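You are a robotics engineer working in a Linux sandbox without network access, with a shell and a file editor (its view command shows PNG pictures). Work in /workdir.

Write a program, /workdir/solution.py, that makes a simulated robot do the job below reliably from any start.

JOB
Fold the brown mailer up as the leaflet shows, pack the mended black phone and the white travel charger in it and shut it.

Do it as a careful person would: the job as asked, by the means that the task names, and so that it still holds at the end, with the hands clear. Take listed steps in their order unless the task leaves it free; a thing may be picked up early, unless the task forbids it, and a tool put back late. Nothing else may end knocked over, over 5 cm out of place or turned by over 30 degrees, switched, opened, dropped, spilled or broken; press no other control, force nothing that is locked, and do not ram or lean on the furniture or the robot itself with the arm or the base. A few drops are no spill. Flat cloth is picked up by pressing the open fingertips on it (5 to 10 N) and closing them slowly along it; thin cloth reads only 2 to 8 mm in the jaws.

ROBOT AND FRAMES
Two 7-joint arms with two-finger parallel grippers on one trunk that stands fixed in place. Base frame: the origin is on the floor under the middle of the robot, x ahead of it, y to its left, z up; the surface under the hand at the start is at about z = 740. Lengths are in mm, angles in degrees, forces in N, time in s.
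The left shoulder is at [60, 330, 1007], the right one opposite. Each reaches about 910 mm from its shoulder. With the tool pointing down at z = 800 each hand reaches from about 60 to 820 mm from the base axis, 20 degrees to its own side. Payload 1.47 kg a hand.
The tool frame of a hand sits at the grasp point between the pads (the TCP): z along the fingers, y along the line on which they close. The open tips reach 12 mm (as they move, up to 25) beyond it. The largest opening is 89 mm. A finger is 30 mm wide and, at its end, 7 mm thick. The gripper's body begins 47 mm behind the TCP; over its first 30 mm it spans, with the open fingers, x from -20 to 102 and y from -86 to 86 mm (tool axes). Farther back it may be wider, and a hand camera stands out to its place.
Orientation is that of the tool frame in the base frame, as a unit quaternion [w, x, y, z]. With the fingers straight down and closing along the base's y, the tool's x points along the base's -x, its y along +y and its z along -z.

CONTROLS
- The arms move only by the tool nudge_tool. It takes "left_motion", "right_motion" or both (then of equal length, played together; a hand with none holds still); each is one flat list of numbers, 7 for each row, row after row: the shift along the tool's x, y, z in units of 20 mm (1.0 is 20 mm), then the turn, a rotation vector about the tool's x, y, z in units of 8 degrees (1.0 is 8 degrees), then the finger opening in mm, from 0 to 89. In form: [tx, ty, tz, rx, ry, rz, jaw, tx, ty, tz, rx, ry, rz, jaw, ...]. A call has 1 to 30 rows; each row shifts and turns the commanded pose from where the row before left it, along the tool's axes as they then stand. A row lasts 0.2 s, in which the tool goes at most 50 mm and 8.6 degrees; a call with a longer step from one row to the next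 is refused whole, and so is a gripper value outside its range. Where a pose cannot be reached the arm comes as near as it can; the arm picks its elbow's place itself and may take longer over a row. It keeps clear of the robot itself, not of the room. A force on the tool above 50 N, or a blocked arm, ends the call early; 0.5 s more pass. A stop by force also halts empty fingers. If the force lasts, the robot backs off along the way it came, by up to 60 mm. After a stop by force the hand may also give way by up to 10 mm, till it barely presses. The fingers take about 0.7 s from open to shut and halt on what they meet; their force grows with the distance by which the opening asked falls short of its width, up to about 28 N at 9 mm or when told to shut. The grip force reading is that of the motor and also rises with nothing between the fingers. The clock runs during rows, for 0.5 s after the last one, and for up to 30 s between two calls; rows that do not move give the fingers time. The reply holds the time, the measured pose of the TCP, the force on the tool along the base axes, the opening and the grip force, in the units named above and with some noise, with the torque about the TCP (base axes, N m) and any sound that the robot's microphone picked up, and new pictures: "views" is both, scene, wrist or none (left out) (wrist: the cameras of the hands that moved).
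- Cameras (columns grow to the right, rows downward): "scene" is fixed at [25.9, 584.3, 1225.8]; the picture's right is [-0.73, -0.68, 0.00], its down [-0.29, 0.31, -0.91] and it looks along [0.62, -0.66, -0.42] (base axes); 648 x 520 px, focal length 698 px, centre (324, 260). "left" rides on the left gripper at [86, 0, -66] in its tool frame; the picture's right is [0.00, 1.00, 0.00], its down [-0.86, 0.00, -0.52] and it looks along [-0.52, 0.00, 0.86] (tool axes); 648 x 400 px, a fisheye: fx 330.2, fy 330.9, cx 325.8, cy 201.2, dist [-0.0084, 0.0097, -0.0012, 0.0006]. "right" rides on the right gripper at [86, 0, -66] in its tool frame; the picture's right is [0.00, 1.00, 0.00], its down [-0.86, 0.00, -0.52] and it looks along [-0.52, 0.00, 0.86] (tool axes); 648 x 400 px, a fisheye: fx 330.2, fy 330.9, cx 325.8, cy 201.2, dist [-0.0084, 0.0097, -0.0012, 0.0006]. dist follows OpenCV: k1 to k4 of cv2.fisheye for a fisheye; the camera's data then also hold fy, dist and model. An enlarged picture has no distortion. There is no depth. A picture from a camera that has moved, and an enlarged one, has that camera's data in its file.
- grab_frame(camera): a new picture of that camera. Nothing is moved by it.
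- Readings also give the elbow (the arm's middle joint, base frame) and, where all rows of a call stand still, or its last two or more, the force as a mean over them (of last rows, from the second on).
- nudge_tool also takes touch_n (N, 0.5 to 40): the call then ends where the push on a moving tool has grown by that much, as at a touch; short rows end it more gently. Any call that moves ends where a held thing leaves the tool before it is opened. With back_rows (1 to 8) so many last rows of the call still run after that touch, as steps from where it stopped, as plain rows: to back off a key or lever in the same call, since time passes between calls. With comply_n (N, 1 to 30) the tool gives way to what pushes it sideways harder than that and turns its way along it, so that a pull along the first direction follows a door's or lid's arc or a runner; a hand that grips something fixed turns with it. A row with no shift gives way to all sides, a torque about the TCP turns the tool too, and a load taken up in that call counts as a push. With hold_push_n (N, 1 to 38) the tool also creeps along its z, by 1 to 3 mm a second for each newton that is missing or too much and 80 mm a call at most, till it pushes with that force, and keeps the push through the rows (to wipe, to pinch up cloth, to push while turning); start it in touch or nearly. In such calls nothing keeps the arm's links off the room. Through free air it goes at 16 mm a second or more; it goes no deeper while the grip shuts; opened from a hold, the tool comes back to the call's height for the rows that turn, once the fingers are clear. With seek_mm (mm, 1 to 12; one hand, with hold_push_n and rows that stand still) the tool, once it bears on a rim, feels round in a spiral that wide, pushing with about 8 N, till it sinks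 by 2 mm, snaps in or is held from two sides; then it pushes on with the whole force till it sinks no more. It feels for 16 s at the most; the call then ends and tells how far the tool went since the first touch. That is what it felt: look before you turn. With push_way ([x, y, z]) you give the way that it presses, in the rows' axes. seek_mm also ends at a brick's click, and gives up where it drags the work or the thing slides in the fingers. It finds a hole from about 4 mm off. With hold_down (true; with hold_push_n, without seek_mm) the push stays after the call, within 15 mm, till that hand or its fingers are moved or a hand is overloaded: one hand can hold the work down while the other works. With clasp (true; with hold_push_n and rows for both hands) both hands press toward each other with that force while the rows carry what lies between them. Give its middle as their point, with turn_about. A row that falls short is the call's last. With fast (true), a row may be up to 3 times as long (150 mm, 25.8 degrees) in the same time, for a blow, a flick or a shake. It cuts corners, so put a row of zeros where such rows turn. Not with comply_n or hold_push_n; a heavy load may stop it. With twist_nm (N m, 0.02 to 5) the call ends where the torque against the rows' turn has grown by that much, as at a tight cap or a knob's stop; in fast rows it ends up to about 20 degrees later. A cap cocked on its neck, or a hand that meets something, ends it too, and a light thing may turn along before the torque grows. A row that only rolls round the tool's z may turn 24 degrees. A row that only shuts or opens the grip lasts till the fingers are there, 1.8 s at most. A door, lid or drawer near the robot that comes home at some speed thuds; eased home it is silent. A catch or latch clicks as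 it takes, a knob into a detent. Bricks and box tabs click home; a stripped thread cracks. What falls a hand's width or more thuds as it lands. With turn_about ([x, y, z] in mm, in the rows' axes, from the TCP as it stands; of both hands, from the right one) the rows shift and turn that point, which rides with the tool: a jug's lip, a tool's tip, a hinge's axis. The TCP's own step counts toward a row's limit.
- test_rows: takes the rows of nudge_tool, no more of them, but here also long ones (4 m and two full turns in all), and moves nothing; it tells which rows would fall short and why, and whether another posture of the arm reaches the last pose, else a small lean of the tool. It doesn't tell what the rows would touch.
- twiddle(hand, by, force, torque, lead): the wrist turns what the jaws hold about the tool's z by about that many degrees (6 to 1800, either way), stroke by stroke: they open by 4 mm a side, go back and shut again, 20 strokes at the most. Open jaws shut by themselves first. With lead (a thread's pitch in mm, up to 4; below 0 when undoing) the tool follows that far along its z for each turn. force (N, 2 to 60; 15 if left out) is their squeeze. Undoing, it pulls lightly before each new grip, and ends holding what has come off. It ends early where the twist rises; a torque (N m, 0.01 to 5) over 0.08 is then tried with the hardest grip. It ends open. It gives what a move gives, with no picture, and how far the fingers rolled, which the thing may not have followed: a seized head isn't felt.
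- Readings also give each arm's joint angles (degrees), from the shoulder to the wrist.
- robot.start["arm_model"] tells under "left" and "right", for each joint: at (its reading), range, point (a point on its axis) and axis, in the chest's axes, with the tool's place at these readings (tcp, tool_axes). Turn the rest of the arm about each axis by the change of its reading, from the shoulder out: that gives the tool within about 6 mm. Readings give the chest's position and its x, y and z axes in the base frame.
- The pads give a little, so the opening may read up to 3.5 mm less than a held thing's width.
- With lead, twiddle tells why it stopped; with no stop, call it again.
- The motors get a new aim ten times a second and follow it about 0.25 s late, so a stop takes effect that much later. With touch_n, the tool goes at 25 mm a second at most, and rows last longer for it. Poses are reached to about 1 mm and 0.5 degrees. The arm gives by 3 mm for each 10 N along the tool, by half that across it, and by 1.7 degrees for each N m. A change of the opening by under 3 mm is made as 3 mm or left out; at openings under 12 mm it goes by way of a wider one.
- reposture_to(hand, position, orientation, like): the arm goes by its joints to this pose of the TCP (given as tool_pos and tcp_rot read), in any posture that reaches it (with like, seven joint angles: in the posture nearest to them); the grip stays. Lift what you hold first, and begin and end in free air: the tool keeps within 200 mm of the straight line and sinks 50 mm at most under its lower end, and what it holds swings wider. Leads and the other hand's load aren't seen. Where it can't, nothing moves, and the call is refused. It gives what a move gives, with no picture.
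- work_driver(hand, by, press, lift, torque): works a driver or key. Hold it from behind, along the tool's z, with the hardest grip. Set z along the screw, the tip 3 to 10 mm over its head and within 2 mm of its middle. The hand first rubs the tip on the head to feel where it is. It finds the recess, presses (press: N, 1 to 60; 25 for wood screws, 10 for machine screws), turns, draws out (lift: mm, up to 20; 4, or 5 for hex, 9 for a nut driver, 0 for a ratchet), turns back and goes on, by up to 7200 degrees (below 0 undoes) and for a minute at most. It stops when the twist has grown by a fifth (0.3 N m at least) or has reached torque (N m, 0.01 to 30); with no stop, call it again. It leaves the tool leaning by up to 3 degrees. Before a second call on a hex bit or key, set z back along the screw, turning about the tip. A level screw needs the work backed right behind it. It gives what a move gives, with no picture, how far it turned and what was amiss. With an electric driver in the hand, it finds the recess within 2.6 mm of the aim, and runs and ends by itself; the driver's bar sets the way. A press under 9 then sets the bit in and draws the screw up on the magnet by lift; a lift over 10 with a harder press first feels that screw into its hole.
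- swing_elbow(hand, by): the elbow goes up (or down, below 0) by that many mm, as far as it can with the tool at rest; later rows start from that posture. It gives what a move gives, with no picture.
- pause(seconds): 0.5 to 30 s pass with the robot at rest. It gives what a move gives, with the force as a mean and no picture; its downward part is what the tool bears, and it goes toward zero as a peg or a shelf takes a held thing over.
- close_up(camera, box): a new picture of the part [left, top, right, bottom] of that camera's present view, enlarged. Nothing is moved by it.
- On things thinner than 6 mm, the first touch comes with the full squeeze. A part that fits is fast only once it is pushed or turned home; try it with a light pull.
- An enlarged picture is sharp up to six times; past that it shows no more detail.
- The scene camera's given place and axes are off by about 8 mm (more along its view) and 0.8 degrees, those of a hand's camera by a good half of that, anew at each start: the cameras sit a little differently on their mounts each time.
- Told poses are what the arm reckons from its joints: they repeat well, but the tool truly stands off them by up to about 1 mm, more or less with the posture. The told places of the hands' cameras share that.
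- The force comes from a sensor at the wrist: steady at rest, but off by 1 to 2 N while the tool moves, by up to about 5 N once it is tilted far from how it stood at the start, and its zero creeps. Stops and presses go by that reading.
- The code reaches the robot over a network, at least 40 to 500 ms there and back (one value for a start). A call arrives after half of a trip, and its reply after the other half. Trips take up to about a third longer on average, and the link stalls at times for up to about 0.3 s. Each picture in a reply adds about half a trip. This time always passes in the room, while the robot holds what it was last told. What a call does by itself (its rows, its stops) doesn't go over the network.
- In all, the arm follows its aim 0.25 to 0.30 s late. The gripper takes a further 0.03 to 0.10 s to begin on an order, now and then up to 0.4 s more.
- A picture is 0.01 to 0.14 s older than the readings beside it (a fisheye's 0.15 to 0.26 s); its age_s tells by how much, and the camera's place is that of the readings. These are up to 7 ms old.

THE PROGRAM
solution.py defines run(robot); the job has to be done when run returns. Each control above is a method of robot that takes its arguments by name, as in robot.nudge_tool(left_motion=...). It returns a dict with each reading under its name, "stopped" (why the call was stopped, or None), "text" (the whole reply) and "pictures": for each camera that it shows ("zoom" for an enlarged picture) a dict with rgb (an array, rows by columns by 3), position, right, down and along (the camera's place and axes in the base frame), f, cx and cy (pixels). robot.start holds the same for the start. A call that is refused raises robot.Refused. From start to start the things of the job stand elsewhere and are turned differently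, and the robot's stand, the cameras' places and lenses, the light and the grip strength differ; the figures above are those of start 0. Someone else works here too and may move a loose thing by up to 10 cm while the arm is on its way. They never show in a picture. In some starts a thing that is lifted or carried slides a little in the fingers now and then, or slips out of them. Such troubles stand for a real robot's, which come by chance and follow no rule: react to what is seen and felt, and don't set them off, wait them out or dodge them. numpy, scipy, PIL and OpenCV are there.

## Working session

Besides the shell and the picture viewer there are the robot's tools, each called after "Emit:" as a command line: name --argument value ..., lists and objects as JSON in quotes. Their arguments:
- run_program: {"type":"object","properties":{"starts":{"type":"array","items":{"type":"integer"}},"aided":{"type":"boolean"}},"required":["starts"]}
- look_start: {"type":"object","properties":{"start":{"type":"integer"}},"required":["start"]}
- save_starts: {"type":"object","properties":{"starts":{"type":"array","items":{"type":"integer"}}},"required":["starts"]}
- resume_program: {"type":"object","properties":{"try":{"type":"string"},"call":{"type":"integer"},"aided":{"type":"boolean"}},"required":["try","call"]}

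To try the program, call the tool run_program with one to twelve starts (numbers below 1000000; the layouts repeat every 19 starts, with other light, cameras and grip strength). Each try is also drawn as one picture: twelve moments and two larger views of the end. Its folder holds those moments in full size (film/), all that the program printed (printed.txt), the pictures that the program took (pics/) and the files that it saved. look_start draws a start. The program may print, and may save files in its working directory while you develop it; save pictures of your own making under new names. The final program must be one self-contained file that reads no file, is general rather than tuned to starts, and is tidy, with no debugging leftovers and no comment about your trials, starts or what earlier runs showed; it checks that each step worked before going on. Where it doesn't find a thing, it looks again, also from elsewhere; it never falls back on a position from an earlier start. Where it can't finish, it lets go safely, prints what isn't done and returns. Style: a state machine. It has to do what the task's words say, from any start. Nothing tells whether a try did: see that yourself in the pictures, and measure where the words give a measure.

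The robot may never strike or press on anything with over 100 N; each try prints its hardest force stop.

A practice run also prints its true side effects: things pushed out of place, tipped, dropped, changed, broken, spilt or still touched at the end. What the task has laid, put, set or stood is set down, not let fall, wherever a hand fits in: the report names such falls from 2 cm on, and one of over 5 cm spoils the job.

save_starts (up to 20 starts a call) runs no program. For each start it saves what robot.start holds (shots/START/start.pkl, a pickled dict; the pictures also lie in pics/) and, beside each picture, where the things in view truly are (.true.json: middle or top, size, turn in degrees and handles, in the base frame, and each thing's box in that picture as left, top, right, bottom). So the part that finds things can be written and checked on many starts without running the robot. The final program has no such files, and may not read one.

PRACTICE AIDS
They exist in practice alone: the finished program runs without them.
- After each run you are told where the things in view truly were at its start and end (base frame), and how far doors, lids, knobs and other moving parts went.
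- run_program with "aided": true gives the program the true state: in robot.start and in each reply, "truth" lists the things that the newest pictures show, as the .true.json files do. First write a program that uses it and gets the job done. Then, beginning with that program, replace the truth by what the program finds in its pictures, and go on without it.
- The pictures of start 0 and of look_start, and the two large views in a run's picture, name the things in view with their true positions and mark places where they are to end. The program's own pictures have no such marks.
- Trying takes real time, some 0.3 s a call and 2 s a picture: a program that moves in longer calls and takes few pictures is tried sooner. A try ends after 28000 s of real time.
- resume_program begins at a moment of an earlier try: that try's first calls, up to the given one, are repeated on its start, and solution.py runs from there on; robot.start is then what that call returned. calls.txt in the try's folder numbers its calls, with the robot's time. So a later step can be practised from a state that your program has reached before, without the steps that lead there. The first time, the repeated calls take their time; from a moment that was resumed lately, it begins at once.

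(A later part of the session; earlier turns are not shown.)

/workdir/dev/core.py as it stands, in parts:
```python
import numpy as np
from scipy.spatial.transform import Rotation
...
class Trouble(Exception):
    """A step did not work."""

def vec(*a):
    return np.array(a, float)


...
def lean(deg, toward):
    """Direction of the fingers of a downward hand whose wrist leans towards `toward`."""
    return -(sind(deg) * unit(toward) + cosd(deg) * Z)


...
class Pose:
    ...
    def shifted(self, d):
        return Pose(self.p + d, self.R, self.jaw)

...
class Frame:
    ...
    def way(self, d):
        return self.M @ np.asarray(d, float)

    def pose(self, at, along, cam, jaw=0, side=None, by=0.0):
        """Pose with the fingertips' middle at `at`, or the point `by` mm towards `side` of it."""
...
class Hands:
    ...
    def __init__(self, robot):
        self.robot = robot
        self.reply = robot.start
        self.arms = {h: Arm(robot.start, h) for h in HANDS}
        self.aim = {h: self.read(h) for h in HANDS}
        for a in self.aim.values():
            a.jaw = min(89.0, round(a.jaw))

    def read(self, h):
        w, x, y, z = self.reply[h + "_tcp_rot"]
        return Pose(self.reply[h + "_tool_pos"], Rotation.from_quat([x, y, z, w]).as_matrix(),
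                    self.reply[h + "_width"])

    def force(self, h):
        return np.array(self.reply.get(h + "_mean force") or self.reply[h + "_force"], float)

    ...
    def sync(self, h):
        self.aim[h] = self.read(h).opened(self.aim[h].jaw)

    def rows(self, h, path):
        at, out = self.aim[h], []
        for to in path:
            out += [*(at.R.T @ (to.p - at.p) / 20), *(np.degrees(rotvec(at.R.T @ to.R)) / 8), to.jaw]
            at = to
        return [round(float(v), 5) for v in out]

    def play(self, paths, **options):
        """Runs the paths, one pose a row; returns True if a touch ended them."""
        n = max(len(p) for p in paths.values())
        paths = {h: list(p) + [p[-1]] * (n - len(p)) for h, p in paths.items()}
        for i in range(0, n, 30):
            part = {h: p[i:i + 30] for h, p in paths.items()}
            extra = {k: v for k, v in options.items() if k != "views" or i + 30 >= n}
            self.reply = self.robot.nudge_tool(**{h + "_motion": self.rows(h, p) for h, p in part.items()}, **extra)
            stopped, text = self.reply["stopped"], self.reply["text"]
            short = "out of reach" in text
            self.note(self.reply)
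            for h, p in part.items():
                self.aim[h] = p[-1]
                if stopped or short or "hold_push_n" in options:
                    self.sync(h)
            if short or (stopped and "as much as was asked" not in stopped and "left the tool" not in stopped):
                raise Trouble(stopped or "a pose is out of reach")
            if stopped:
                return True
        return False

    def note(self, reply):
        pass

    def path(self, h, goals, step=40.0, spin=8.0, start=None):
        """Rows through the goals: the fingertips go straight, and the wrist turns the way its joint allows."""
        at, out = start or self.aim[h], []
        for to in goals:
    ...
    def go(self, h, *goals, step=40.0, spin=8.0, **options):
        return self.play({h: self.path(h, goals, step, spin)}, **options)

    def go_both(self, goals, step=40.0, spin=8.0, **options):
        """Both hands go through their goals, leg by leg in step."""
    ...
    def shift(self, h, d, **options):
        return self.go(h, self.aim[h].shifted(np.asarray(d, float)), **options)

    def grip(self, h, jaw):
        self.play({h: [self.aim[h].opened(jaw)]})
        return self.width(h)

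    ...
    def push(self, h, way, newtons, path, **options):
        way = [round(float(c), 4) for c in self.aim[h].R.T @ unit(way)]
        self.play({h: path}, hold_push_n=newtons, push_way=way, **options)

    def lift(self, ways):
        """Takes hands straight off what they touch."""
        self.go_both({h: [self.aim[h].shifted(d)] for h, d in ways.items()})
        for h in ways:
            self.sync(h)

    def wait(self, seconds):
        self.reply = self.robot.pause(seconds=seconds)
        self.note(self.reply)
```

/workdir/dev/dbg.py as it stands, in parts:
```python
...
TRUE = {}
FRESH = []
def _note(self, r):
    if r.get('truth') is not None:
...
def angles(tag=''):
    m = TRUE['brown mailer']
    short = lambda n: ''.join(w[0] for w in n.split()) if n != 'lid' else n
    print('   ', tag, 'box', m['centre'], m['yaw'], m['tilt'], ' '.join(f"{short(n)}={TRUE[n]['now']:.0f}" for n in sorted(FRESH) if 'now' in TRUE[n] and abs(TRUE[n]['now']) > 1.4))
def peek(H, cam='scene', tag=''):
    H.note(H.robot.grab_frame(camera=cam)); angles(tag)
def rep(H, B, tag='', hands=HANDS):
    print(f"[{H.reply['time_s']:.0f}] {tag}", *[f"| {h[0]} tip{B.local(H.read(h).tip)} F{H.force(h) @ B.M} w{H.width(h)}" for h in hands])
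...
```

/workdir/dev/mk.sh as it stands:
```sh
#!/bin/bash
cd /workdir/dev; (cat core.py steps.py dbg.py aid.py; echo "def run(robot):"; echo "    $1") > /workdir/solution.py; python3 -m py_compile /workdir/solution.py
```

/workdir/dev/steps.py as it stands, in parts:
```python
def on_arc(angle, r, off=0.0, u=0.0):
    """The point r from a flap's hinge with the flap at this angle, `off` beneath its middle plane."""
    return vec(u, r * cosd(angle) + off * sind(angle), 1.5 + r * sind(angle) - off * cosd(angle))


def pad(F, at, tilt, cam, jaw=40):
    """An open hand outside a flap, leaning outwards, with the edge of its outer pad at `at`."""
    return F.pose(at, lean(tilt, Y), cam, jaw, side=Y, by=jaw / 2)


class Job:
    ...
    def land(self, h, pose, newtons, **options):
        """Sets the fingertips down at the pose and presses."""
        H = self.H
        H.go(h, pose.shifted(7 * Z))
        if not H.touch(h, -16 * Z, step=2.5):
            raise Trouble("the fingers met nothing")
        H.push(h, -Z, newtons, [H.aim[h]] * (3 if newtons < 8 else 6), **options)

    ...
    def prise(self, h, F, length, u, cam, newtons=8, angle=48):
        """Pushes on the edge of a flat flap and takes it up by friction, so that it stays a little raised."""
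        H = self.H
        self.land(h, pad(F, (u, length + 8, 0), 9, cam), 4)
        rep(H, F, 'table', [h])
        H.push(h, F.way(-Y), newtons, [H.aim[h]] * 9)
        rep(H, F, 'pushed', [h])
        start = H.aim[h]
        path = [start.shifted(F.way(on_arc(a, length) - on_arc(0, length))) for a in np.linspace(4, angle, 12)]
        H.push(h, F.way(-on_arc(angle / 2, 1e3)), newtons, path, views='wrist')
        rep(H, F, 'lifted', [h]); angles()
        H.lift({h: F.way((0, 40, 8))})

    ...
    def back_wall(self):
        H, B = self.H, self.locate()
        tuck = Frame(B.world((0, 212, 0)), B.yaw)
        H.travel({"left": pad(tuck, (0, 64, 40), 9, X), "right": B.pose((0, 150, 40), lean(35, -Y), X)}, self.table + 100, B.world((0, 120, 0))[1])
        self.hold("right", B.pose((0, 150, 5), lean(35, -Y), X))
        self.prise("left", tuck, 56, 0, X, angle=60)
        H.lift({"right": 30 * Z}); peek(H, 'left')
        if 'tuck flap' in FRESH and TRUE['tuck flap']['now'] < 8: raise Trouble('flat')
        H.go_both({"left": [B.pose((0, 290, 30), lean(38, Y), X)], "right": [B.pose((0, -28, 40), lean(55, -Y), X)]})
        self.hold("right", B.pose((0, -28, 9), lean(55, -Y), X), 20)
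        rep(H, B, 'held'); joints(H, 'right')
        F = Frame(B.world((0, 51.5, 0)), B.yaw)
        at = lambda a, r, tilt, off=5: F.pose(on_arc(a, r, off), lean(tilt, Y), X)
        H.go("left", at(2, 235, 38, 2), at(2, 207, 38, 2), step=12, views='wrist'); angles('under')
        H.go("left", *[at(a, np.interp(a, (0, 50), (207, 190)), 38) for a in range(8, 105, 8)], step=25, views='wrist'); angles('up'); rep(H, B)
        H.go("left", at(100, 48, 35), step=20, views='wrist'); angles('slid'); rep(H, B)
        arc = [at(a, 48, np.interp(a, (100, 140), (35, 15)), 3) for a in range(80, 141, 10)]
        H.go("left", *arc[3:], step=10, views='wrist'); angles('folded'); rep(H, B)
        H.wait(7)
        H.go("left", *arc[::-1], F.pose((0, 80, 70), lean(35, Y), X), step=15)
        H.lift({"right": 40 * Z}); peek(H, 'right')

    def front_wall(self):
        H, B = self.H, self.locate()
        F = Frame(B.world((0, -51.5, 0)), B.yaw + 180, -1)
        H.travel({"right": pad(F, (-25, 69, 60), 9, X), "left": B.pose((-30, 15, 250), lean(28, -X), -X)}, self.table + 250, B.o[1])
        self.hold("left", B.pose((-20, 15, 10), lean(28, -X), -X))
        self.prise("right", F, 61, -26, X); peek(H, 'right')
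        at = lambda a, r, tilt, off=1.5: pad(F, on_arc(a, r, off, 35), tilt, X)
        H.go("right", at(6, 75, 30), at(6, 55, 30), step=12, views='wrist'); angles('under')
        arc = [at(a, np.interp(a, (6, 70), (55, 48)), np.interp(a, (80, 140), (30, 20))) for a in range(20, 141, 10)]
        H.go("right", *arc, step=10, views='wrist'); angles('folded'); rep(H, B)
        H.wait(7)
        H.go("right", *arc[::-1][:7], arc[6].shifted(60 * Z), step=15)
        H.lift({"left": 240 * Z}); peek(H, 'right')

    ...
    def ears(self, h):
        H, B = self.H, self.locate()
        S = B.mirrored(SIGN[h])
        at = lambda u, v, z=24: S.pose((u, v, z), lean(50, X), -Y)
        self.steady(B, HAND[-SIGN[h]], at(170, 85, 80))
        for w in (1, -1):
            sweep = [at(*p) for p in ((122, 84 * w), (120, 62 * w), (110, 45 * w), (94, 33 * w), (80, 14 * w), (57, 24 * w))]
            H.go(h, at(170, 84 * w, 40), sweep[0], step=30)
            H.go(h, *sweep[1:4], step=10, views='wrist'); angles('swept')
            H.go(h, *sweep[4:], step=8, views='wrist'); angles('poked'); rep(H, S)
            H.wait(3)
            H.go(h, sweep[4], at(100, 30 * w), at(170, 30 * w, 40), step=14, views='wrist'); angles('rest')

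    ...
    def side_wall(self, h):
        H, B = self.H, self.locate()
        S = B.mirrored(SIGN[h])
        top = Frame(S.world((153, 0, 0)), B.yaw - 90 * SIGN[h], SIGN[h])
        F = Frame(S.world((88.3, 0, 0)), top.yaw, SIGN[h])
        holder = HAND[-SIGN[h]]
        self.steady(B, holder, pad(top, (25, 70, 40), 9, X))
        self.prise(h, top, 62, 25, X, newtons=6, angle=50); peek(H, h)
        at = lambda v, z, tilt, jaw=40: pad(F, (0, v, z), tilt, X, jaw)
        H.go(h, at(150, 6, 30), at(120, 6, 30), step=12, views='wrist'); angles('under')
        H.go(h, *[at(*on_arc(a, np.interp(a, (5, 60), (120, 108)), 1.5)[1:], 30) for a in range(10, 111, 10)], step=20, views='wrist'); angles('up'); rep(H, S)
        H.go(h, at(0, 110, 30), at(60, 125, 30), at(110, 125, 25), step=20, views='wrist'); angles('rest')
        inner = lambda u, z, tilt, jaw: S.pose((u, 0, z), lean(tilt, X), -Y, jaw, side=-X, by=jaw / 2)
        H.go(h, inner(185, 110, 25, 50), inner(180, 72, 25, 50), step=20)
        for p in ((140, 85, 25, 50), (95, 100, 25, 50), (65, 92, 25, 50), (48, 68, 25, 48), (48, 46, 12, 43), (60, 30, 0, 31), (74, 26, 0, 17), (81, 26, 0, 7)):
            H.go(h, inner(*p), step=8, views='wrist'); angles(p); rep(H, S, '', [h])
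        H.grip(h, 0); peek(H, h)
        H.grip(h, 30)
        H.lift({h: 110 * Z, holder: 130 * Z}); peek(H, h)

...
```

Emit:
resume_program --try "022_start11" --call 109 --aided true

```text
start 11: the program ran to its end; ended at 272 s after 31 calls; force stops 0; side effects: none; picture: runs/023_start11/film.png
truly, at the start (base frame, mm): brown mailer middle [493.0, -6.0, 741.0], turned -90.0 degrees; mended black phone middle [528.0, -349.0, 748.0], turned -25.0 degrees; brown mailer inside top [497.0, -6.0, 743.0], turned -90.0 degrees; white travel charger middle [544.0, 284.0, 751.0], turned 104.0 degrees; brown mailer right back ear middle [573.0, -113.0, 741.0], turned to 0.0 degrees (shut 90.0, open 0.0); brown mailer right inner wall middle [492.0, -191.0, 741.0], turned to -0.0 degrees (shut 90.0, open 0.0); brown mailer right lid wing middle [655.0, -106.0, 741.0], turned to 0.0 degrees (shut 90.0, open 0.0); brown mailer right wall top middle [492.0, -158.0, 741.0], turned to -0.0 degrees (shut 90.0, open 0.0); brown mailer right outer wall middle [492.0, -125.0, 741.0], turned to -0.0 degrees (shut 90.0, open 0.0); brown mailer left front ear middle [413.0, 102.0, 741.0], turned to -0.0 degrees (shut 90.0, open 0.0); brown mailer lid middle [655.0, -6.0, 741.0], turned to -0.0 degrees (shut 90.0, open 0.0); brown mailer back wall middle [575.0, -6.0, 741.0], turned to -0.0 degrees (shut 90.0, open 0.0); brown mailer left outer wall middle [494.0, 114.0, 741.0], turned to -0.0 degrees (shut 90.0, open 0.0); brown mailer front wall middle [411.0, -5.0, 741.0], turned to 0.0 degrees (shut 90.0, open 0.0); brown mailer right front ear middle [412.0, -113.0, 741.0], turned to -0.0 degrees (shut 90.0, open 0.0); brown mailer left wall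 top middle [494.0, 147.0, 741.0], turned to -0.0 degrees (shut 90.0, open 0.0)
truly, at the end (base frame, mm): brown mailer middle [458.0, 46.0, 741.0], turned 91.0 degrees; mended black phone middle [528.0, -349.0, 748.0], turned -25.0 degrees; brown mailer inside top [454.0, 46.0, 743.0], turned 91.0 degrees; white travel charger middle [544.0, 284.0, 751.0], turned 104.0 degrees; brown mailer left lid wing middle [371.0, -54.0, 846.0], turned to 0.1 degrees (shut 90.0, open 0.0); brown mailer lid middle [370.0, 45.0, 846.0], turned to -0.3 degrees (shut 90.0, open 0.0); brown mailer right lid wing middle [382.0, 140.0, 851.0], turned to 39.2 degrees (shut 90.0, open 0.0); brown mailer tuck flap middle [354.0, 45.0, 920.0], turned to 21.3 degrees (shut 90.0, open 0.0); brown mailer left back ear middle [420.0, -40.0, 776.0], turned to 87.5 degrees (shut 90.0, open 0.0); brown mailer front wall middle [515.0, 47.0, 771.0], turned to 80.5 degrees (shut 90.0, open 0.0); brown mailer right back ear middle [418.0, 131.0, 776.0], turned to 88.4 degrees (shut 90.0, open 0.0); brown mailer left front ear middle [494.0, -41.0, 774.0], turned to 83.6 degrees (shut 90.0, open 0.0); brown mailer right front ear middle [492.0, 137.0, 774.0], turned to 74.5 degrees (shut 90.0, open 0.0); brown mailer back wall middle [397.0, 45.0, 770.0], turned to 70.6 degrees (shut 90.0, open 0.0); brown mailer left outer wall middle [460.0, -73.0, 742.0], turned to 0.1 degrees (shut 90.0, open 0.0); brown mailer right outer wall middle [457.0, 165.0, 742.0], turned to 0.0 degrees (shut 90.0, open 0.0)
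truly, parts that move: brown mailer right back ear turns from 90 (shut) to 0 (open) degrees: 0 at the start, -0.9 to 155 on the way, 88.4 at the end; brown mailer right inner wall turns from 90 (shut) to 0 (open) degrees: -0 at the start, -0 to -0 on the way, -0 at the end; brown mailer right lid wing turns from 90 (shut) to 0 (open) degrees: 0 at the start, 0 to 77.4 on the way, 39.2 at the end; brown mailer right wall top turns from 90 (shut) to 0 (open) degrees: -0 at the start, -0 to -0 on the way, -0 at the end; brown mailer right outer wall turns from 90 (shut) to 0 (open) degrees: -0 at the start, -0 to 0.1 on the way, 0 at the end; brown mailer left front ear turns from 90 (shut) to 0 (open) degrees: -0 at the start, -1.1 to 148.7 on the way, 83.6 at the end; brown mailer lid turns from 90 (shut) to 0 (open) degrees: -0 at the start, -2.9 to -0 on the way, -0.3 at the end; brown mailer back wall turns from 90 (shut) to 0 (open) degrees: -0 at the start, -0 to 84.9 on the way, 70.6 at the end
== right_wall t=223
[238] table | r tip[24.8 52.2  3.7] F[-1.9  0.7  4.5] w40.0
[240] pushed | r tip[26.4 47.   3.8] F[-1.6  3.3  6.1] w40.7
[243] lifted | r tip[24.9 -2.  37.7] F[-0.2  0.2  0. ] w40.0
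     box [456.0, 46.0, 741.0] 89.0 0 bw=70 fw=75 lbe=88 lfe=84 rbe=88 rfe=74
     box [456.0, 46.0, 741.0] 89.0 0 bw=70 fw=75 lbe=88 lfe=84 rbe=88 rfe=74 rlw=39
    under box [456.0, 46.0, 741.0] 89.0 0 bw=70 fw=75 lbe=87 lfe=84 rbe=88 rfe=74 rlw=39
    up box [456.0, 46.0, 741.0] 89.0 0 bw=70 fw=75 lbe=87 lfe=84 rbe=88 rfe=74 rlw=39 tf=21
[251]  | l tip[-19.  -7.   3.] F[-2.6  4.8 16.7] w0.0 | r tip[ 34.8  -0.  113.5] F[-0.3  1.1  0.4] w40.0
    rest box [456.0, 46.0, 741.0] 89.0 0 bw=70 fw=75 lbe=87 lfe=84 rbe=88 rfe=74 rlw=39
    (140, 85, 25, 50) box [457.0, 46.0, 741.0] 89.0 0 bw=70 fw=75 lbe=87 lfe=84 rbe=88 rfe=74
[257]  | r tip[161.4  -0.4  74.3] F[ 0.4  0.7 -0.1] w50.0
    (95, 100, 25, 50) box [457.0, 46.0, 741.0] 89.0 0 bw=70 fw=75 lbe=87 lfe=84 rbe=88 rfe=74
[259]  | r tip[116.6   0.4  88.5] F[-0.1  0.4  0.1] w50.0
    (65, 92, 25, 50) box [457.0, 46.0, 741.0] 89.0 0 bw=70 fw=75 lbe=87 lfe=84 rbe=88 rfe=74
[260]  | r tip[85.4  0.7 81. ] F[ 0.1  0.7 -0.1] w50.0
    (48, 68, 25, 48) box [457.0, 46.0, 741.0] 89.0 0 bw=70 fw=75 lbe=87 lfe=84 rbe=88 rfe=74
[262]  | r tip[68.2  0.5 56.8] F[ 0.1  0.5 -0.3] w46.6
    (48, 46, 12, 43) box [457.0, 46.0, 741.0] 89.0 0 bw=71 fw=74 lbe=91 lfe=88 rbe=88 rfe=74
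[263]  | r tip[67.2  0.9 41.8] F[-0.1  2.3  2.4] w43.3
    (60, 30, 0, 31) box [458.0, 46.0, 741.0] 90.0 0 bw=71 fw=80 lbe=90 lfe=88 rbe=88 rfe=74
[264]  | r tip[73.9  2.3 30.1] F[-0.   3.9  3.2] w31.1
    (74, 26, 0, 17) box [459.0, 46.0, 741.0] 91.0 0 bw=71 fw=84 lbe=88 lfe=84 rbe=88 rfe=74
[266]  | r tip[81.2  1.8 25.9] F[0.7 4.  2.7] w17.0
    (81, 26, 0, 7) box [459.0, 46.0, 741.0] 91.0 0 bw=71 fw=84 lbe=93 lfe=89 rbe=88 rfe=74
[267]  | r tip[82.8  2.1 25.5] F[0.3 4.7 3.2] w6.7
     box [460.0, 46.0, 741.0] 91.0 0 bw=71 fw=84 lbe=91 lfe=89 rbe=88 rfe=74
     box [458.0, 46.0, 741.0] 91.0 0 bw=71 fw=80 lbe=88 lfe=84 rbe=88 rfe=74 rlw=39 tf=21
```

```bash
cd /workdir/dev; python3 - <<'EOF'
s=open('steps.py').read()
a=s.index("        self.land(h, pad(F, (u, length + 8"); b=s.index("        start = H.aim[h]\n")
s=s[:a]+'''        H.go(h, pad(F, (u, length + 7, 7), 9, cam))
        free = H.force(h)
        self.land(h, pad(F, (u, length + 7, 0), 9, cam), 3)
        rep(H, F, 'table', [h])
        ahead = 4.0
        for _ in range(12):
            H.shift(h, F.way(-ahead * Y), step=2)
            _, back, up = (H.force(h) - free) @ F.M
            rep(H, F, 'seek', [h])
            missing = newtons - back + 0.5 * max(up, 0)
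            if missing < 1.5:
                break
            ahead = min(1.5, missing / 3.5)
        else:
            raise Trouble("the finger did not meet the flap's edge")
'''+s[b:]
s=s.replace('''        H.push(h, F.way(-on_arc(angle / 2, 1e3)), newtons, path, views='wrist')
''','''        H.push(h, F.way(-on_arc(angle / 4, 1e3)), newtons, path[:6], views='wrist')
        rep(H, F, 'half', [h]); angles()
        H.push(h, F.way(-on_arc(angle * 0.75, 1e3)), newtons, [p.shifted(H.aim[h].p - path[5].p) for p in path[6:]], views='wrist')
''')
s=s.replace("        H.go(h, pose.shifted(7 * Z))\n        if not H.touch","        if np.linalg.norm(H.aim[h].p - pose.p - 7 * Z) > 0.1:\n            H.go(h, pose.shifted(7 * Z))\n        if not H.touch")
open('steps.py','w').write(s)
s=open('dbg.py').read()
s=s.replace("if 'now' in TRUE[n] and abs(TRUE[n]['now']) > 1.4))","if 'now' in TRUE[n] and abs(TRUE[n]['now'] - SHOWN.get(n, 0)) > 1.9))\n    for n in FRESH:\n        if 'now' in TRUE[n] and abs(TRUE[n]['now'] - SHOWN.get(n, 0)) > 1.9: SHOWN[n] = TRUE[n]['now']")
s=s.replace("FRESH = []","FRESH = []\nSHOWN = {}")
open('dbg.py','w').write(s)
EOF
./mk.sh "attempt(begin(robot), 'right_wall')"
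```

```text
(no output)
```

Emit:
resume_program --try "022_start11" --call 109 --aided true

```text
start 11: the program ran to its end; ended at 279 s after 40 calls; force stops 0; side effects: none; picture: runs/024_start11/film.png
truly, at the start (base frame, mm): brown mailer middle [493.0, -6.0, 741.0], turned -90.0 degrees; mended black phone middle [528.0, -349.0, 748.0], turned -25.0 degrees; brown mailer inside top [497.0, -6.0, 743.0], turned -90.0 degrees; white travel charger middle [544.0, 284.0, 751.0], turned 104.0 degrees; brown mailer right back ear middle [573.0, -113.0, 741.0], turned to 0.0 degrees (shut 90.0, open 0.0); brown mailer right inner wall middle [492.0, -191.0, 741.0], turned to -0.0 degrees (shut 90.0, open 0.0); brown mailer right lid wing middle [655.0, -106.0, 741.0], turned to 0.0 degrees (shut 90.0, open 0.0); brown mailer right wall top middle [492.0, -158.0, 741.0], turned to -0.0 degrees (shut 90.0, open 0.0); brown mailer right outer wall middle [492.0, -125.0, 741.0], turned to -0.0 degrees (shut 90.0, open 0.0); brown mailer left front ear middle [413.0, 102.0, 741.0], turned to -0.0 degrees (shut 90.0, open 0.0); brown mailer lid middle [655.0, -6.0, 741.0], turned to -0.0 degrees (shut 90.0, open 0.0); brown mailer back wall middle [575.0, -6.0, 741.0], turned to -0.0 degrees (shut 90.0, open 0.0); brown mailer left outer wall middle [494.0, 114.0, 741.0], turned to -0.0 degrees (shut 90.0, open 0.0); brown mailer front wall middle [411.0, -5.0, 741.0], turned to 0.0 degrees (shut 90.0, open 0.0); brown mailer right front ear middle [412.0, -113.0, 741.0], turned to -0.0 degrees (shut 90.0, open 0.0); brown mailer left wall top middle [494.0, 147.0, 741.0], turned to -0.0 degrees (shut 90.0, open 0.0)
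truly, at the end (base frame, mm): brown mailer middle [555.0, 43.0, 789.0], turned 75.0 degrees; mended black phone middle [528.0, -349.0, 748.0], turned -25.0 degrees; brown mailer inside top [553.0, 43.0, 786.0], turned 75.0 degrees; white travel charger middle [544.0, 284.0, 751.0], turned 104.0 degrees; brown mailer left inner wall middle [465.0, -40.0, 817.0], turned to 61.7 degrees (shut 90.0, open 0.0); brown mailer left front ear middle [517.0, -38.0, 836.0], turned to 84.4 degrees (shut 90.0, open 0.0); brown mailer left wall top middle [478.0, -68.0, 809.0], turned to 29.5 degrees (shut 90.0, open 0.0); brown mailer front wall middle [552.0, 43.0, 855.0], turned to 75.2 degrees (shut 90.0, open 0.0); brown mailer left outer wall middle [507.0, -56.0, 798.0], turned to 52.2 degrees (shut 90.0, open 0.0); brown mailer right front ear middle [563.0, 135.0, 837.0], turned to 74.5 degrees (shut 90.0, open 0.0); brown mailer left back ear middle [486.0, -28.0, 764.0], turned to 87.5 degrees (shut 90.0, open 0.0); brown mailer lid middle [428.0, 76.0, 742.0], turned to -0.2 degrees (shut 90.0, open 0.0); brown mailer right back ear middle [529.0, 138.0, 764.0], turned to 88.1 degrees (shut 90.0, open 0.0); brown mailer back wall middle [506.0, 55.0, 742.0], turned to 67.1 degrees (shut 90.0, open 0.0); brown mailer right lid wing middle [452.0, 167.0, 756.0], turned to 39.2 degrees (shut 90.0, open 0.0); brown mailer left lid wing middle [404.0, -20.0, 742.0], turned to 0.1 degrees (shut 90.0, open 0.0)
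truly, parts that move: brown mailer right back ear turns from 90 (shut) to 0 (open) degrees: 0 at the start, 0 to 88.4 on the way, 88.1 at the end; brown mailer right inner wall turns from 90 (shut) to 0 (open) degrees: -0 at the start, -0 to -0 on the way, -0 at the end; brown mailer right lid wing turns from 90 (shut) to 0 (open) degrees: 0 at the start, 0 to 39.2 on the way, 39.2 at the end; brown mailer right wall top turns from 90 (shut) to 0 (open) degrees: -0 at the start, -0 to -0 on the way, -0 at the end; brown mailer right outer wall turns from 90 (shut) to 0 (open) degrees: -0 at the start, -0 to -0 on the way, 0 at the end; brown mailer left front ear turns from 90 (shut) to 0 (open) degrees: -0 at the start, -0 to 109.5 on the way, 84.4 at the end; brown mailer lid turns from 90 (shut) to 0 (open) degrees: -0 at the start, -0.3 to -0 on the way, -0.2 at the end; brown mailer back wall turns from 90 (shut) to 0 (open) degrees: -0 at the start, -0 to 70.4 on the way, 67.1 at the end
 right_wall t=223
[238] table | r tip[24.  49.7  3.8] F[-1.6  0.3  3.4] w40.0
[239] seek | r tip[25.  47.   3.8] F[-1.1  2.1  3.9] w40.3
[240] seek | r tip[25.4 45.4  3.9] F[-0.9  2.4  3.7] w40.3
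[241] seek | r tip[25.7 44.5  3.7] F[-0.8  2.7  4. ] w40.3
[242] seek | r tip[25.3 42.7  3.7] F[-0.3  2.7  3.6] w40.3
[242] seek | r tip[25.7 42.   3.7] F[-0.1  4.2  3.9] w40.7
[243] seek | r tip[25.8 41.8  3.7] F[-0.6  4.8  4.2] w40.7
[244] seek | r tip[25.8 41.6  3.6] F[-1.   7.   4.7] w41.1
[245] seek | r tip[25.8 41.6  3.6] F[-1.   6.7  4.7] w41.1
[246] seek | r tip[25.7 41.5  3.6] F[-0.1  8.1  4.6] w41.4
[248] half | r tip[25.6 36.5 28.7] F[0.8 6.  0.8] w41.1
     box [456.0, 46.0, 741.0] 89.0 0 bw=70 fw=75 lbe=87 lfe=84 liw=11 lwt=11 rbe=88 rfe=74
[250] lifted | r tip[25.7 18.5 50.8] F[0.3 4.  2.2] w40.7
     box [456.0, 46.0, 741.0] 89.0 0 liw=36 lwt=17
     box [456.0, 46.0, 741.0] 89.0 0 liw=14 lwt=4
    under box [456.0, 46.0, 741.0] 89.0 0 
    up box [456.0, 46.0, 741.0] 89.0 0 lbe=90 lfe=90 liw=30 low=90 lwt=14
[258]  | l tip[-19.6  -7.6   3.1] F[-2.2  3.5 15.9] w0.0 | r tip[ 36.2   0.1 114.1] F[0.8 0.5 1.3] w40.0
    rest box [456.0, 46.0, 741.0] 89.0 0 lbe=88 lfe=84 liw=15 lwt=5 rlw=39
    (140, 85, 25, 50) box [457.0, 46.0, 741.0] 89.0 0 low=60
[265]  | r tip[162.5  -0.7  74.2] F[ 0.5  0.6 -0.2] w50.0
    (95, 100, 25, 50) box [457.0, 46.0, 741.0] 89.0 0 lfe=87 liw=18 low=82 lwt=7
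[267]  | r tip[117.5  -0.6  89.3] F[0.5 0.4 0. ] w50.0
    (65, 92, 25, 50) box [457.0, 46.0, 741.0] 89.0 0 lbe=102 lfe=106 liw=26 low=94 lwt=13
[268]  | r tip[87.1 -0.4 81.7] F[1.6 0.6 0.5] w49.6
    (48, 68, 25, 48) box [457.0, 46.0, 741.0] 89.0 0 lbe=106 lfe=110 liw=36 lwt=47
[270]  | r tip[69.  -0.6 57.9] F[1.6 0.5 2.2] w46.6
    (48, 46, 12, 43) box [457.0, 46.0, 741.0] 89.0 0 lfe=105 liw=54 lwt=63
[271]  | r tip[68.2 -0.3 41.8] F[-0.1  0.6  2.1] w43.3
   >> stopped in row 2 (right hand): the held thing left the tool; the commanded pose is now the measured one
    (60, 30, 0, 31) box [457.0, 46.0, 741.0] 89.0 0 lbe=94 lfe=95 liw=89 low=90 lwt=57
[272]  | r tip[74.4 -0.6 30.8] F[-0.1  0.   2. ] w31.4
    (74, 26, 0, 17) box [457.0, 46.0, 741.0] 89.0 0 lbe=90 lfe=90 liw=106 lwt=55
[273]  | r tip[80.6 -0.8 30. ] F[-1.4  0.5  6.1] w20.7
    (81, 26, 0, 7) box [457.0, 46.0, 741.0] 89.0 0 liw=112 lwt=52
[275]  | r tip[81.5 -0.7 29.8] F[-2.   0.2  6.2] w18.5
     box [457.0, 46.0, 741.0] 89.0 0 
     box [555.0, 43.0, 789.0] 75.0 67 bw=67 lbe=88 lfe=84 liw=62 low=52 lwt=30
```

```bash
cd /workdir/dev; python3 - <<'EOF'
s=open('steps.py').read()
s=s.replace("arc = [at(a, 48, np.interp(a, (100, 140), (35, 15)), 3) for a in range(80, 141, 10)]","arc = [at(a, 48, np.interp(a, (100, 140), (35, 15)), 3) for a in range(85, 156, 10)]")
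s=s.replace('''H.go("left", *arc[3:], step=10''','''H.go("left", *arc[2:], step=10''')
s=s.replace("for a in range(20, 141, 10)]","for a in range(15, 156, 10)]").replace("*arc[::-1][:7], arc[6].shifted(60 * Z)","*arc[::-1][:9], arc[6].shifted(60 * Z)")
s=s.replace('''B.pose((-30, 15, 250), lean(28, -X), -X)}''','''B.pose((-30, 12, 250), lean(29, (-1, -0.3, 0)), -X)}''').replace('''B.pose((-20, 15, 10), lean(28, -X), -X))''','''B.pose((-20, 22, 10), lean(29, (-1, -0.3, 0)), -X))''')
s=s.replace("H.wait(7)","H.wait(8)")
s=s.replace("lean(50, X), -Y)","lean(55, X), -Y)")
s=s.replace("((122, 84 * w), (120, 62 * w), (110, 45 * w), (94, 33 * w), (80, 14 * w), (57, 24 * w))","((122, 94 * w), (122, 55 * w), (113, 32 * w), (98, 15 * w), (80, 12 * w), (57, 20 * w))").replace("at(170, 84 * w, 40)","at(170, 94 * w, 40)")
s=s.replace("        H.grip(h, 30)\n        H.lift({h: 110 * Z, holder: 130 * Z}); peek(H, h)","        H.grip(h, 24); peek(H, h)\n        H.lift({h: 110 * Z}); peek(H, h)\n        H.lift({holder: 130 * Z})")
s=s.replace("""path[:6], views='wrist')
        rep(H, F, 'half', [h]); angles()""","""path[:6])
        rep(H, F, 'half', [h])""").replace("            rep(H, F, 'seek', [h])\n","").replace("        rep(H, F, 'table', [h])\n","").replace("        start = H.aim[h]\n","        rep(H, F, 'seek', [h])\n        start = H.aim[h]\n")
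s=s.replace("ahead = min(1.5, missing / 3.5)","ahead = min(2.0, missing / 2.5)")
s=s.replace("'left': x","")
s=s.replace(""", step=12, views='wrist'); angles('under')""",""", step=12)""").replace(""", step=20, views='wrist'); angles('slid'); rep(H, B)""",""", step=20)""")
open('steps.py','w').write(s)
s=open('core.py').read()
a=s.index("    def play("); b=s.index("    def note(")
s=s[:a]+'''    def play(self, paths, **options):
        """Runs the paths, one pose a row; returns True if a touch ended them."""
        n = max(len(p) for p in paths.values())
        paths = {h: list(p) + [p[-1]] * (n - len(p)) for h, p in paths.items()}
        for i in range(0, n, 30):
            part = {h: p[i:i + 30] for h, p in paths.items()}
            extra = {k: v for k, v in options.items() if k != "views" or i + 30 >= n}
            self.reply = self.robot.nudge_tool(**{h + "_motion": self.rows(h, p) for h, p in part.items()}, **extra)
            stopped, text = self.reply["stopped"], self.reply["text"]
            short = "out of reach" in text
            self.note(self.reply)
            for h, p in part.items():
                self.aim[h] = p[-1]
                if stopped or short or "hold_push_n" in options:
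                    self.sync(h)
            if stopped and "left the tool" in stopped:
                if self.laden:
                    raise Dropped(stopped)
                done = i + int(re.search(r"row (\\d+)", text).group(1)) - 1
                return self.go_both({h: p[min(done, n - 1):] for h, p in paths.items()}, **options)
            if short or (stopped and "as much as was asked" not in stopped):
                raise Trouble(stopped or "a pose is out of reach")
            if stopped:
                return True
        return False

'''+s[b:]
s=s.replace("import numpy as np","import re\n\nimport numpy as np",1).replace('''def vec(*a):''','''class Dropped(Trouble):
    """A thing has left the fingers."""


def vec(*a):''').replace("        self.arms = {","        self.laden = False\n        self.arms = {")
open('core.py','w').write(s)
EOF
head -14 ../runs/021_start11/calls.txt; ./mk.sh "attempt(begin(robot), 'back_wall', 'front_wall', 'turn_box', 'left_ears', 'right_ears', 'right_wall')"
```

```text
1 0.1 s grab_frame
2 1.2 s nudge_tool
3 3.5 s reposture_to
4 6.1 s reposture_to
5 8.6 s nudge_tool
6 10.8 s nudge_tool
7 12.9 s nudge_tool
8 14.3 s nudge_tool
9 21.1 s nudge_tool
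10 22.2 s nudge_tool
11 23.8 s nudge_tool
12 23.9 s grab_frame
13 24.1 s grab_frame
14 26.9 s nudge_tool
```

```bash
cd /workdir/dev; wc -l *.py mk.sh; cat mk.sh; cat core.py
```

```text
   19 aid.py
  310 core.py
   36 dbg.py
   26 e1.py
   29 e2.py
   28 e3.py
   21 e4.py
   17 e5.py
   21 e6.py
   16 e7.py
   21 e8.py
   32 geo.py
   30 kin.py
  183 steps.py
    8 t1.py
    9 t2.py
   17 t3.py
    6 t4.py
  106 xlib.py
    2 mk.sh
  937 total
#!/bin/bash
cd /workdir/dev; (cat core.py steps.py dbg.py aid.py; echo "def run(robot):"; echo "    $1") > /workdir/solution.py; python3 -m py_compile /workdir/solution.py
import re

import numpy as np
from scipy.spatial.transform import Rotation

X, Y, Z = np.eye(3)
HANDS = ("left", "right")
SIGN = {"left": 1, "right": -1}
HAND = {1: "left", -1: "right"}


class Trouble(Exception):
    """A step did not work."""


class Dropped(Trouble):
    """A thing has left the fingers."""


def vec(*a):
    return np.array(a, float)


def unit(v):
    v = np.asarray(v, float)
    return v / np.linalg.norm(v)


def sind(a):
    return np.sin(np.radians(a))


def cosd(a):
    return np.cos(np.radians(a))


def wrap(a):
    return (a + 180.0) % 360.0 - 180.0


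def rot(axis, deg):
    return Rotation.from_rotvec(unit(axis) * np.radians(deg)).as_matrix()


def rotvec(R):
    return Rotation.from_matrix(R).as_rotvec()


def turn(v):
    return Rotation.from_rotvec(v).as_matrix()


def tool_axes(along, cam):
    """Tool orientation with the fingers along `along` and the camera towards `cam`."""
    z = unit(along)
    x = unit(cam - z * (cam @ z))
    return np.column_stack([x, np.cross(z, x), z])


def lean(deg, toward):
    """Direction of the fingers of a downward hand whose wrist leans towards `toward`."""
    return -(sind(deg) * unit(toward) + cosd(deg) * Z)


def tip_reach(jaw):
    """How far the fingertips stand beyond the TCP at this opening."""
    return np.sqrt(55.0 ** 2 - (jaw / 2 - 9.0) ** 2) - 29.9


class Pose:
    """A hand's TCP, orientation and opening."""

    def __init__(self, p, R, jaw):
        self.p, self.R, self.jaw = np.array(p, float), R, float(jaw)

    @property
    def tip(self):
        return self.p + self.R[:, 2] * tip_reach(self.jaw)

    def shifted(self, d):
        return Pose(self.p + d, self.R, self.jaw)

    def opened(self, jaw):
        return Pose(self.p, self.R, jaw)


class Frame:
    """The mailer's floor: u across, v from the front wall to the lid, z up from the table."""

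    def __init__(self, o, yaw, mirror=1):
        self.o, self.yaw, self.mirror = np.array(o, float), yaw, mirror
        self.M = rot(Z, yaw) @ np.diag([mirror, 1.0, 1.0])

    def mirrored(self, mirror):
        return Frame(self.o, self.yaw, mirror)

    def flap(self, hinge, outward):
        """Frame of a flap: the origin on its hinge, v the way it lies when flat, u away from the robot or lid."""
        v = self.way((*outward, 0))
        return Frame(self.world((*hinge, 0)), np.degrees(np.arctan2(-v[0], v[1])))

    def world(self, p):
        return self.o + np.asarray(p, float) @ self.M.T

    def local(self, p):
        return (np.asarray(p, float) - self.o) @ self.M

    def way(self, d):
        return self.M @ np.asarray(d, float)

    def pose(self, at, along, cam, jaw=0, side=None, by=0.0):
        """Pose with the fingertips' middle at `at`, or the point `by` mm towards `side` of it."""
        R = tool_axes(self.way(along), self.way(cam))
        p = self.world(at) - R[:, 2] * tip_reach(jaw)
        if side is not None:
            s = self.way(side)
            p = p - by * unit(s - R[:, 2] * (s @ R[:, 2]))
        return Pose(p, R, jaw)


class Arm:
    """An arm's kinematics, used to find the posture with the elbow on top, clear of walls."""

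    def __init__(self, start, h):
        model, chest = start["arm_model"][h], np.array(start["chest position"])
        self.at, self.axis = np.array(model["at"]), [unit(a) for a in model["axis"]]
        self.point, self.tcp = np.array(model["point"]) + chest, np.array(model["tcp"]) + chest
        self.R = Rotation.from_matrix(np.array(model["tool_axes"]).T).as_matrix()

    def forward(self, q):
        R, t, points, axes = np.eye(3), np.zeros(3), [], []
        for angle, point, axis in zip(q - self.at, self.point, self.axis):
            points.append(R @ point + t)
            axes.append(R @ axis)
            R = R @ rot(axis, angle)
            t = points[-1] - R @ point
        return R @ self.tcp + t, R @ self.R, np.array(points), np.array(axes)

    def posture(self, pose):
        reach = pose.p - 250 * pose.R[:, 2] - self.point[0]
        q = vec(self.axis[0][2] * np.degrees(np.arctan2(reach[1], reach[0])), 20, 0, 110, 0, 50, 0)
        free = [0, 1, 3, 4, 5, 6]
        for i in range(60):
            p, R, points, axes = self.forward(q)
            if i == 0:
                q[6] = np.degrees(np.arctan2(pose.R[:, 0] @ np.cross(axes[6], R[:, 0]), pose.R[:, 0] @ R[:, 0]))
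                continue
            error = np.r_[(pose.p - p) / 300, rotvec(pose.R @ R.T)]
            J = np.vstack([np.cross(axes, p - points).T / 300, axes.T])[:, free]
            dq = J.T @ np.linalg.solve(J @ J.T + 1e-3 * np.eye(6), error)
            q[free] += np.degrees(dq) * min(1, 0.3 / max(np.abs(dq).max(), 1e-9))
        return np.clip(wrap(q), -174, 174)


class Hands:
    """Turns paths of poses into rows and keeps track of both hands."""

    def __init__(self, robot):
        self.robot = robot
        self.reply = robot.start
        self.laden = False
        self.arms = {h: Arm(robot.start, h) for h in HANDS}
        self.aim = {h: self.read(h) for h in HANDS}
        for a in self.aim.values():
            a.jaw = min(89.0, round(a.jaw))

    def read(self, h):
        w, x, y, z = self.reply[h + "_tcp_rot"]
        return Pose(self.reply[h + "_tool_pos"], Rotation.from_quat([x, y, z, w]).as_matrix(),
                    self.reply[h + "_width"])

    def force(self, h):
        return np.array(self.reply.get(h + "_mean force") or self.reply[h + "_force"], float)

    def width(self, h):
        return self.reply[h + "_width"]

    def sync(self, h):
        self.aim[h] = self.read(h).opened(self.aim[h].jaw)

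    def rows(self, h, path):
        at, out = self.aim[h], []
        for to in path:
            out += [*(at.R.T @ (to.p - at.p) / 20), *(np.degrees(rotvec(at.R.T @ to.R)) / 8), to.jaw]
            at = to
        return [round(float(v), 5) for v in out]

    def play(self, paths, **options):
        """Runs the paths, one pose a row; returns True if a touch ended them."""
        n = max(len(p) for p in paths.values())
        paths = {h: list(p) + [p[-1]] * (n - len(p)) for h, p in paths.items()}
        for i in range(0, n, 30):
            part = {h: p[i:i + 30] for h, p in paths.items()}
            extra = {k: v for k, v in options.items() if k != "views" or i + 30 >= n}
            self.reply = self.robot.nudge_tool(**{h + "_motion": self.rows(h, p) for h, p in part.items()}, **extra)
            stopped, text = self.reply["stopped"], self.reply["text"]
            short = "out of reach" in text
            self.note(self.reply)
            for h, p in part.items():
                self.aim[h] = p[-1]
                if stopped or short or "hold_push_n" in options:
                    self.sync(h)
            if stopped and "left the tool" in stopped:
                if self.laden:
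                    raise Dropped(stopped)
                done = i + int(re.search(r"row (\d+)", text).group(1)) - 1
                return self.go_both({h: p[min(done, n - 1):] for h, p in paths.items()}, **options)
            if short or (stopped and "as much as was asked" not in stopped):
                raise Trouble(stopped or "a pose is out of reach")
            if stopped:
                return True
        return False

    def note(self, reply):
        pass

    def path(self, h, goals, step=40.0, spin=8.0, start=None):
        """Rows through the goals: the fingertips go straight, and the wrist turns the way its joint allows."""
        at, out = start or self.aim[h], []
        for to in goals:
            (t0, a0), (t1, a1) = self.split(h, at.R), self.split(h, to.R)
            if np.linalg.norm(rotvec(at.R.T @ to.R)) < 0.6:
                a1 = a0 + wrap(a1 - a0)
            angle = np.hypot(np.degrees(np.linalg.norm(t1 - t0)), a1 - a0)
            n = int(max(1, np.ceil(np.linalg.norm(to.p - at.p) / step), np.ceil(1.1 * angle / spin)))
            p0, p1 = at.p + at.R[:, 2] * 20, to.p + to.R[:, 2] * 20
            for k in np.arange(1, n + 1) / n:
                R = turn(t0 + (t1 - t0) * k) @ rot(Z, a0 + (a1 - a0) * k) @ np.diag([1.0, -1.0, -1.0])
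                out.append(Pose(p0 + (p1 - p0) * k - R[:, 2] * 20, R, to.jaw))
            at = to
        return out

    @staticmethod
    def split(h, R):
        """An orientation as a lean and a heading of the camera; the heading never passes the own shoulder."""
        axis = np.cross(-Z, R[:, 2])
        size = np.linalg.norm(axis)
        tilt = axis / max(size, 1e-9) * np.arctan2(size, -R[2, 2])
        x = turn(-tilt) @ R[:, 0]
        return tilt, wrap(np.degrees(np.arctan2(x[1], x[0])) + 40 * SIGN[h]) - 40 * SIGN[h]

    def go(self, h, *goals, step=40.0, spin=8.0, **options):
        return self.play({h: self.path(h, goals, step, spin)}, **options)

    def go_both(self, goals, step=40.0, spin=8.0, **options):
        """Both hands go through their goals, leg by leg in step."""
        paths = {h: [] for h in goals}
        for leg in zip(*goals.values()):
            parts = {h: self.path(h, [to], step, spin, paths[h][-1] if paths[h] else None) for h, to in zip(goals, leg)}
            n = max(len(p) for p in parts.values())
            for h, p in parts.items():
                paths[h] += p + [p[-1]] * (n - len(p))
        return self.play(paths, **options)

    def reposture(self, h, to):
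        """Goes by the joints to a pose in free air, and ends with the elbow on top."""
        x, y, z, w = Rotation.from_matrix(to.R).as_quat()
        self.reply = self.robot.reposture_to(hand=h, position=to.p.round(2).tolist(), orientation=[w, x, y, z],
                                             like=self.arms[h].posture(to).round(1).tolist())
        self.note(self.reply)
        self.sync(h)
        if self.reply["stopped"]:
            raise Trouble(self.reply["stopped"])

    def travel(self, goals, height, middle):
        """Takes hands over `height` to their goals; each turns its wrist on its own side of y = middle."""
        def raised(pose):
            return pose.shifted(Z * max(0, height - pose.tip[2]))

        def aside(h, pose):
            return pose.shifted(Y * SIGN[h] * max(0, 150 - SIGN[h] * (pose.p[1] - middle)))

        turning = [h for h, to in goals.items() if np.linalg.norm(rotvec(self.aim[h].R.T @ to.R)) > 0.4]
        if turning:
            self.go_both({h: [raised(self.aim[h]), aside(h, raised(self.aim[h]))] for h in goals}, step=46)
            for h in turning:
                self.reposture(h, aside(h, raised(goals[h])))
        self.go_both({h: [raised(self.aim[h]), raised(to), to] for h, to in goals.items()}, step=46)

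    def shift(self, h, d, **options):
        return self.go(h, self.aim[h].shifted(np.asarray(d, float)), **options)

    def grip(self, h, jaw):
        self.play({h: [self.aim[h].opened(jaw)]})
        return self.width(h)

    def settle(self, h):
        """Takes out what is left between the aim and the pose of a hand in free air."""
        goal = self.aim[h]
        self.sync(h)
        if np.linalg.norm(goal.p - self.aim[h].p) > 0.4:
            self.go(h, goal)

    def touch(self, h, d, step=2.0, newtons=3.0):
        """Moves by d at most; True if the hand met something on the way."""
        return self.shift(h, d, step=step, touch_n=newtons)

    def push(self, h, way, newtons, path, **options):
        way = [round(float(c), 4) for c in self.aim[h].R.T @ unit(way)]
        self.play({h: path}, hold_push_n=newtons, push_way=way, **options)

    def lift(self, ways):
        """Takes hands straight off what they touch."""
        self.go_both({h: [self.aim[h].shifted(d)] for h, d in ways.items()})
        for h in ways:
            self.sync(h)

    def wait(self, seconds):
        self.reply = self.robot.pause(seconds=seconds)
        self.note(self.reply)
```

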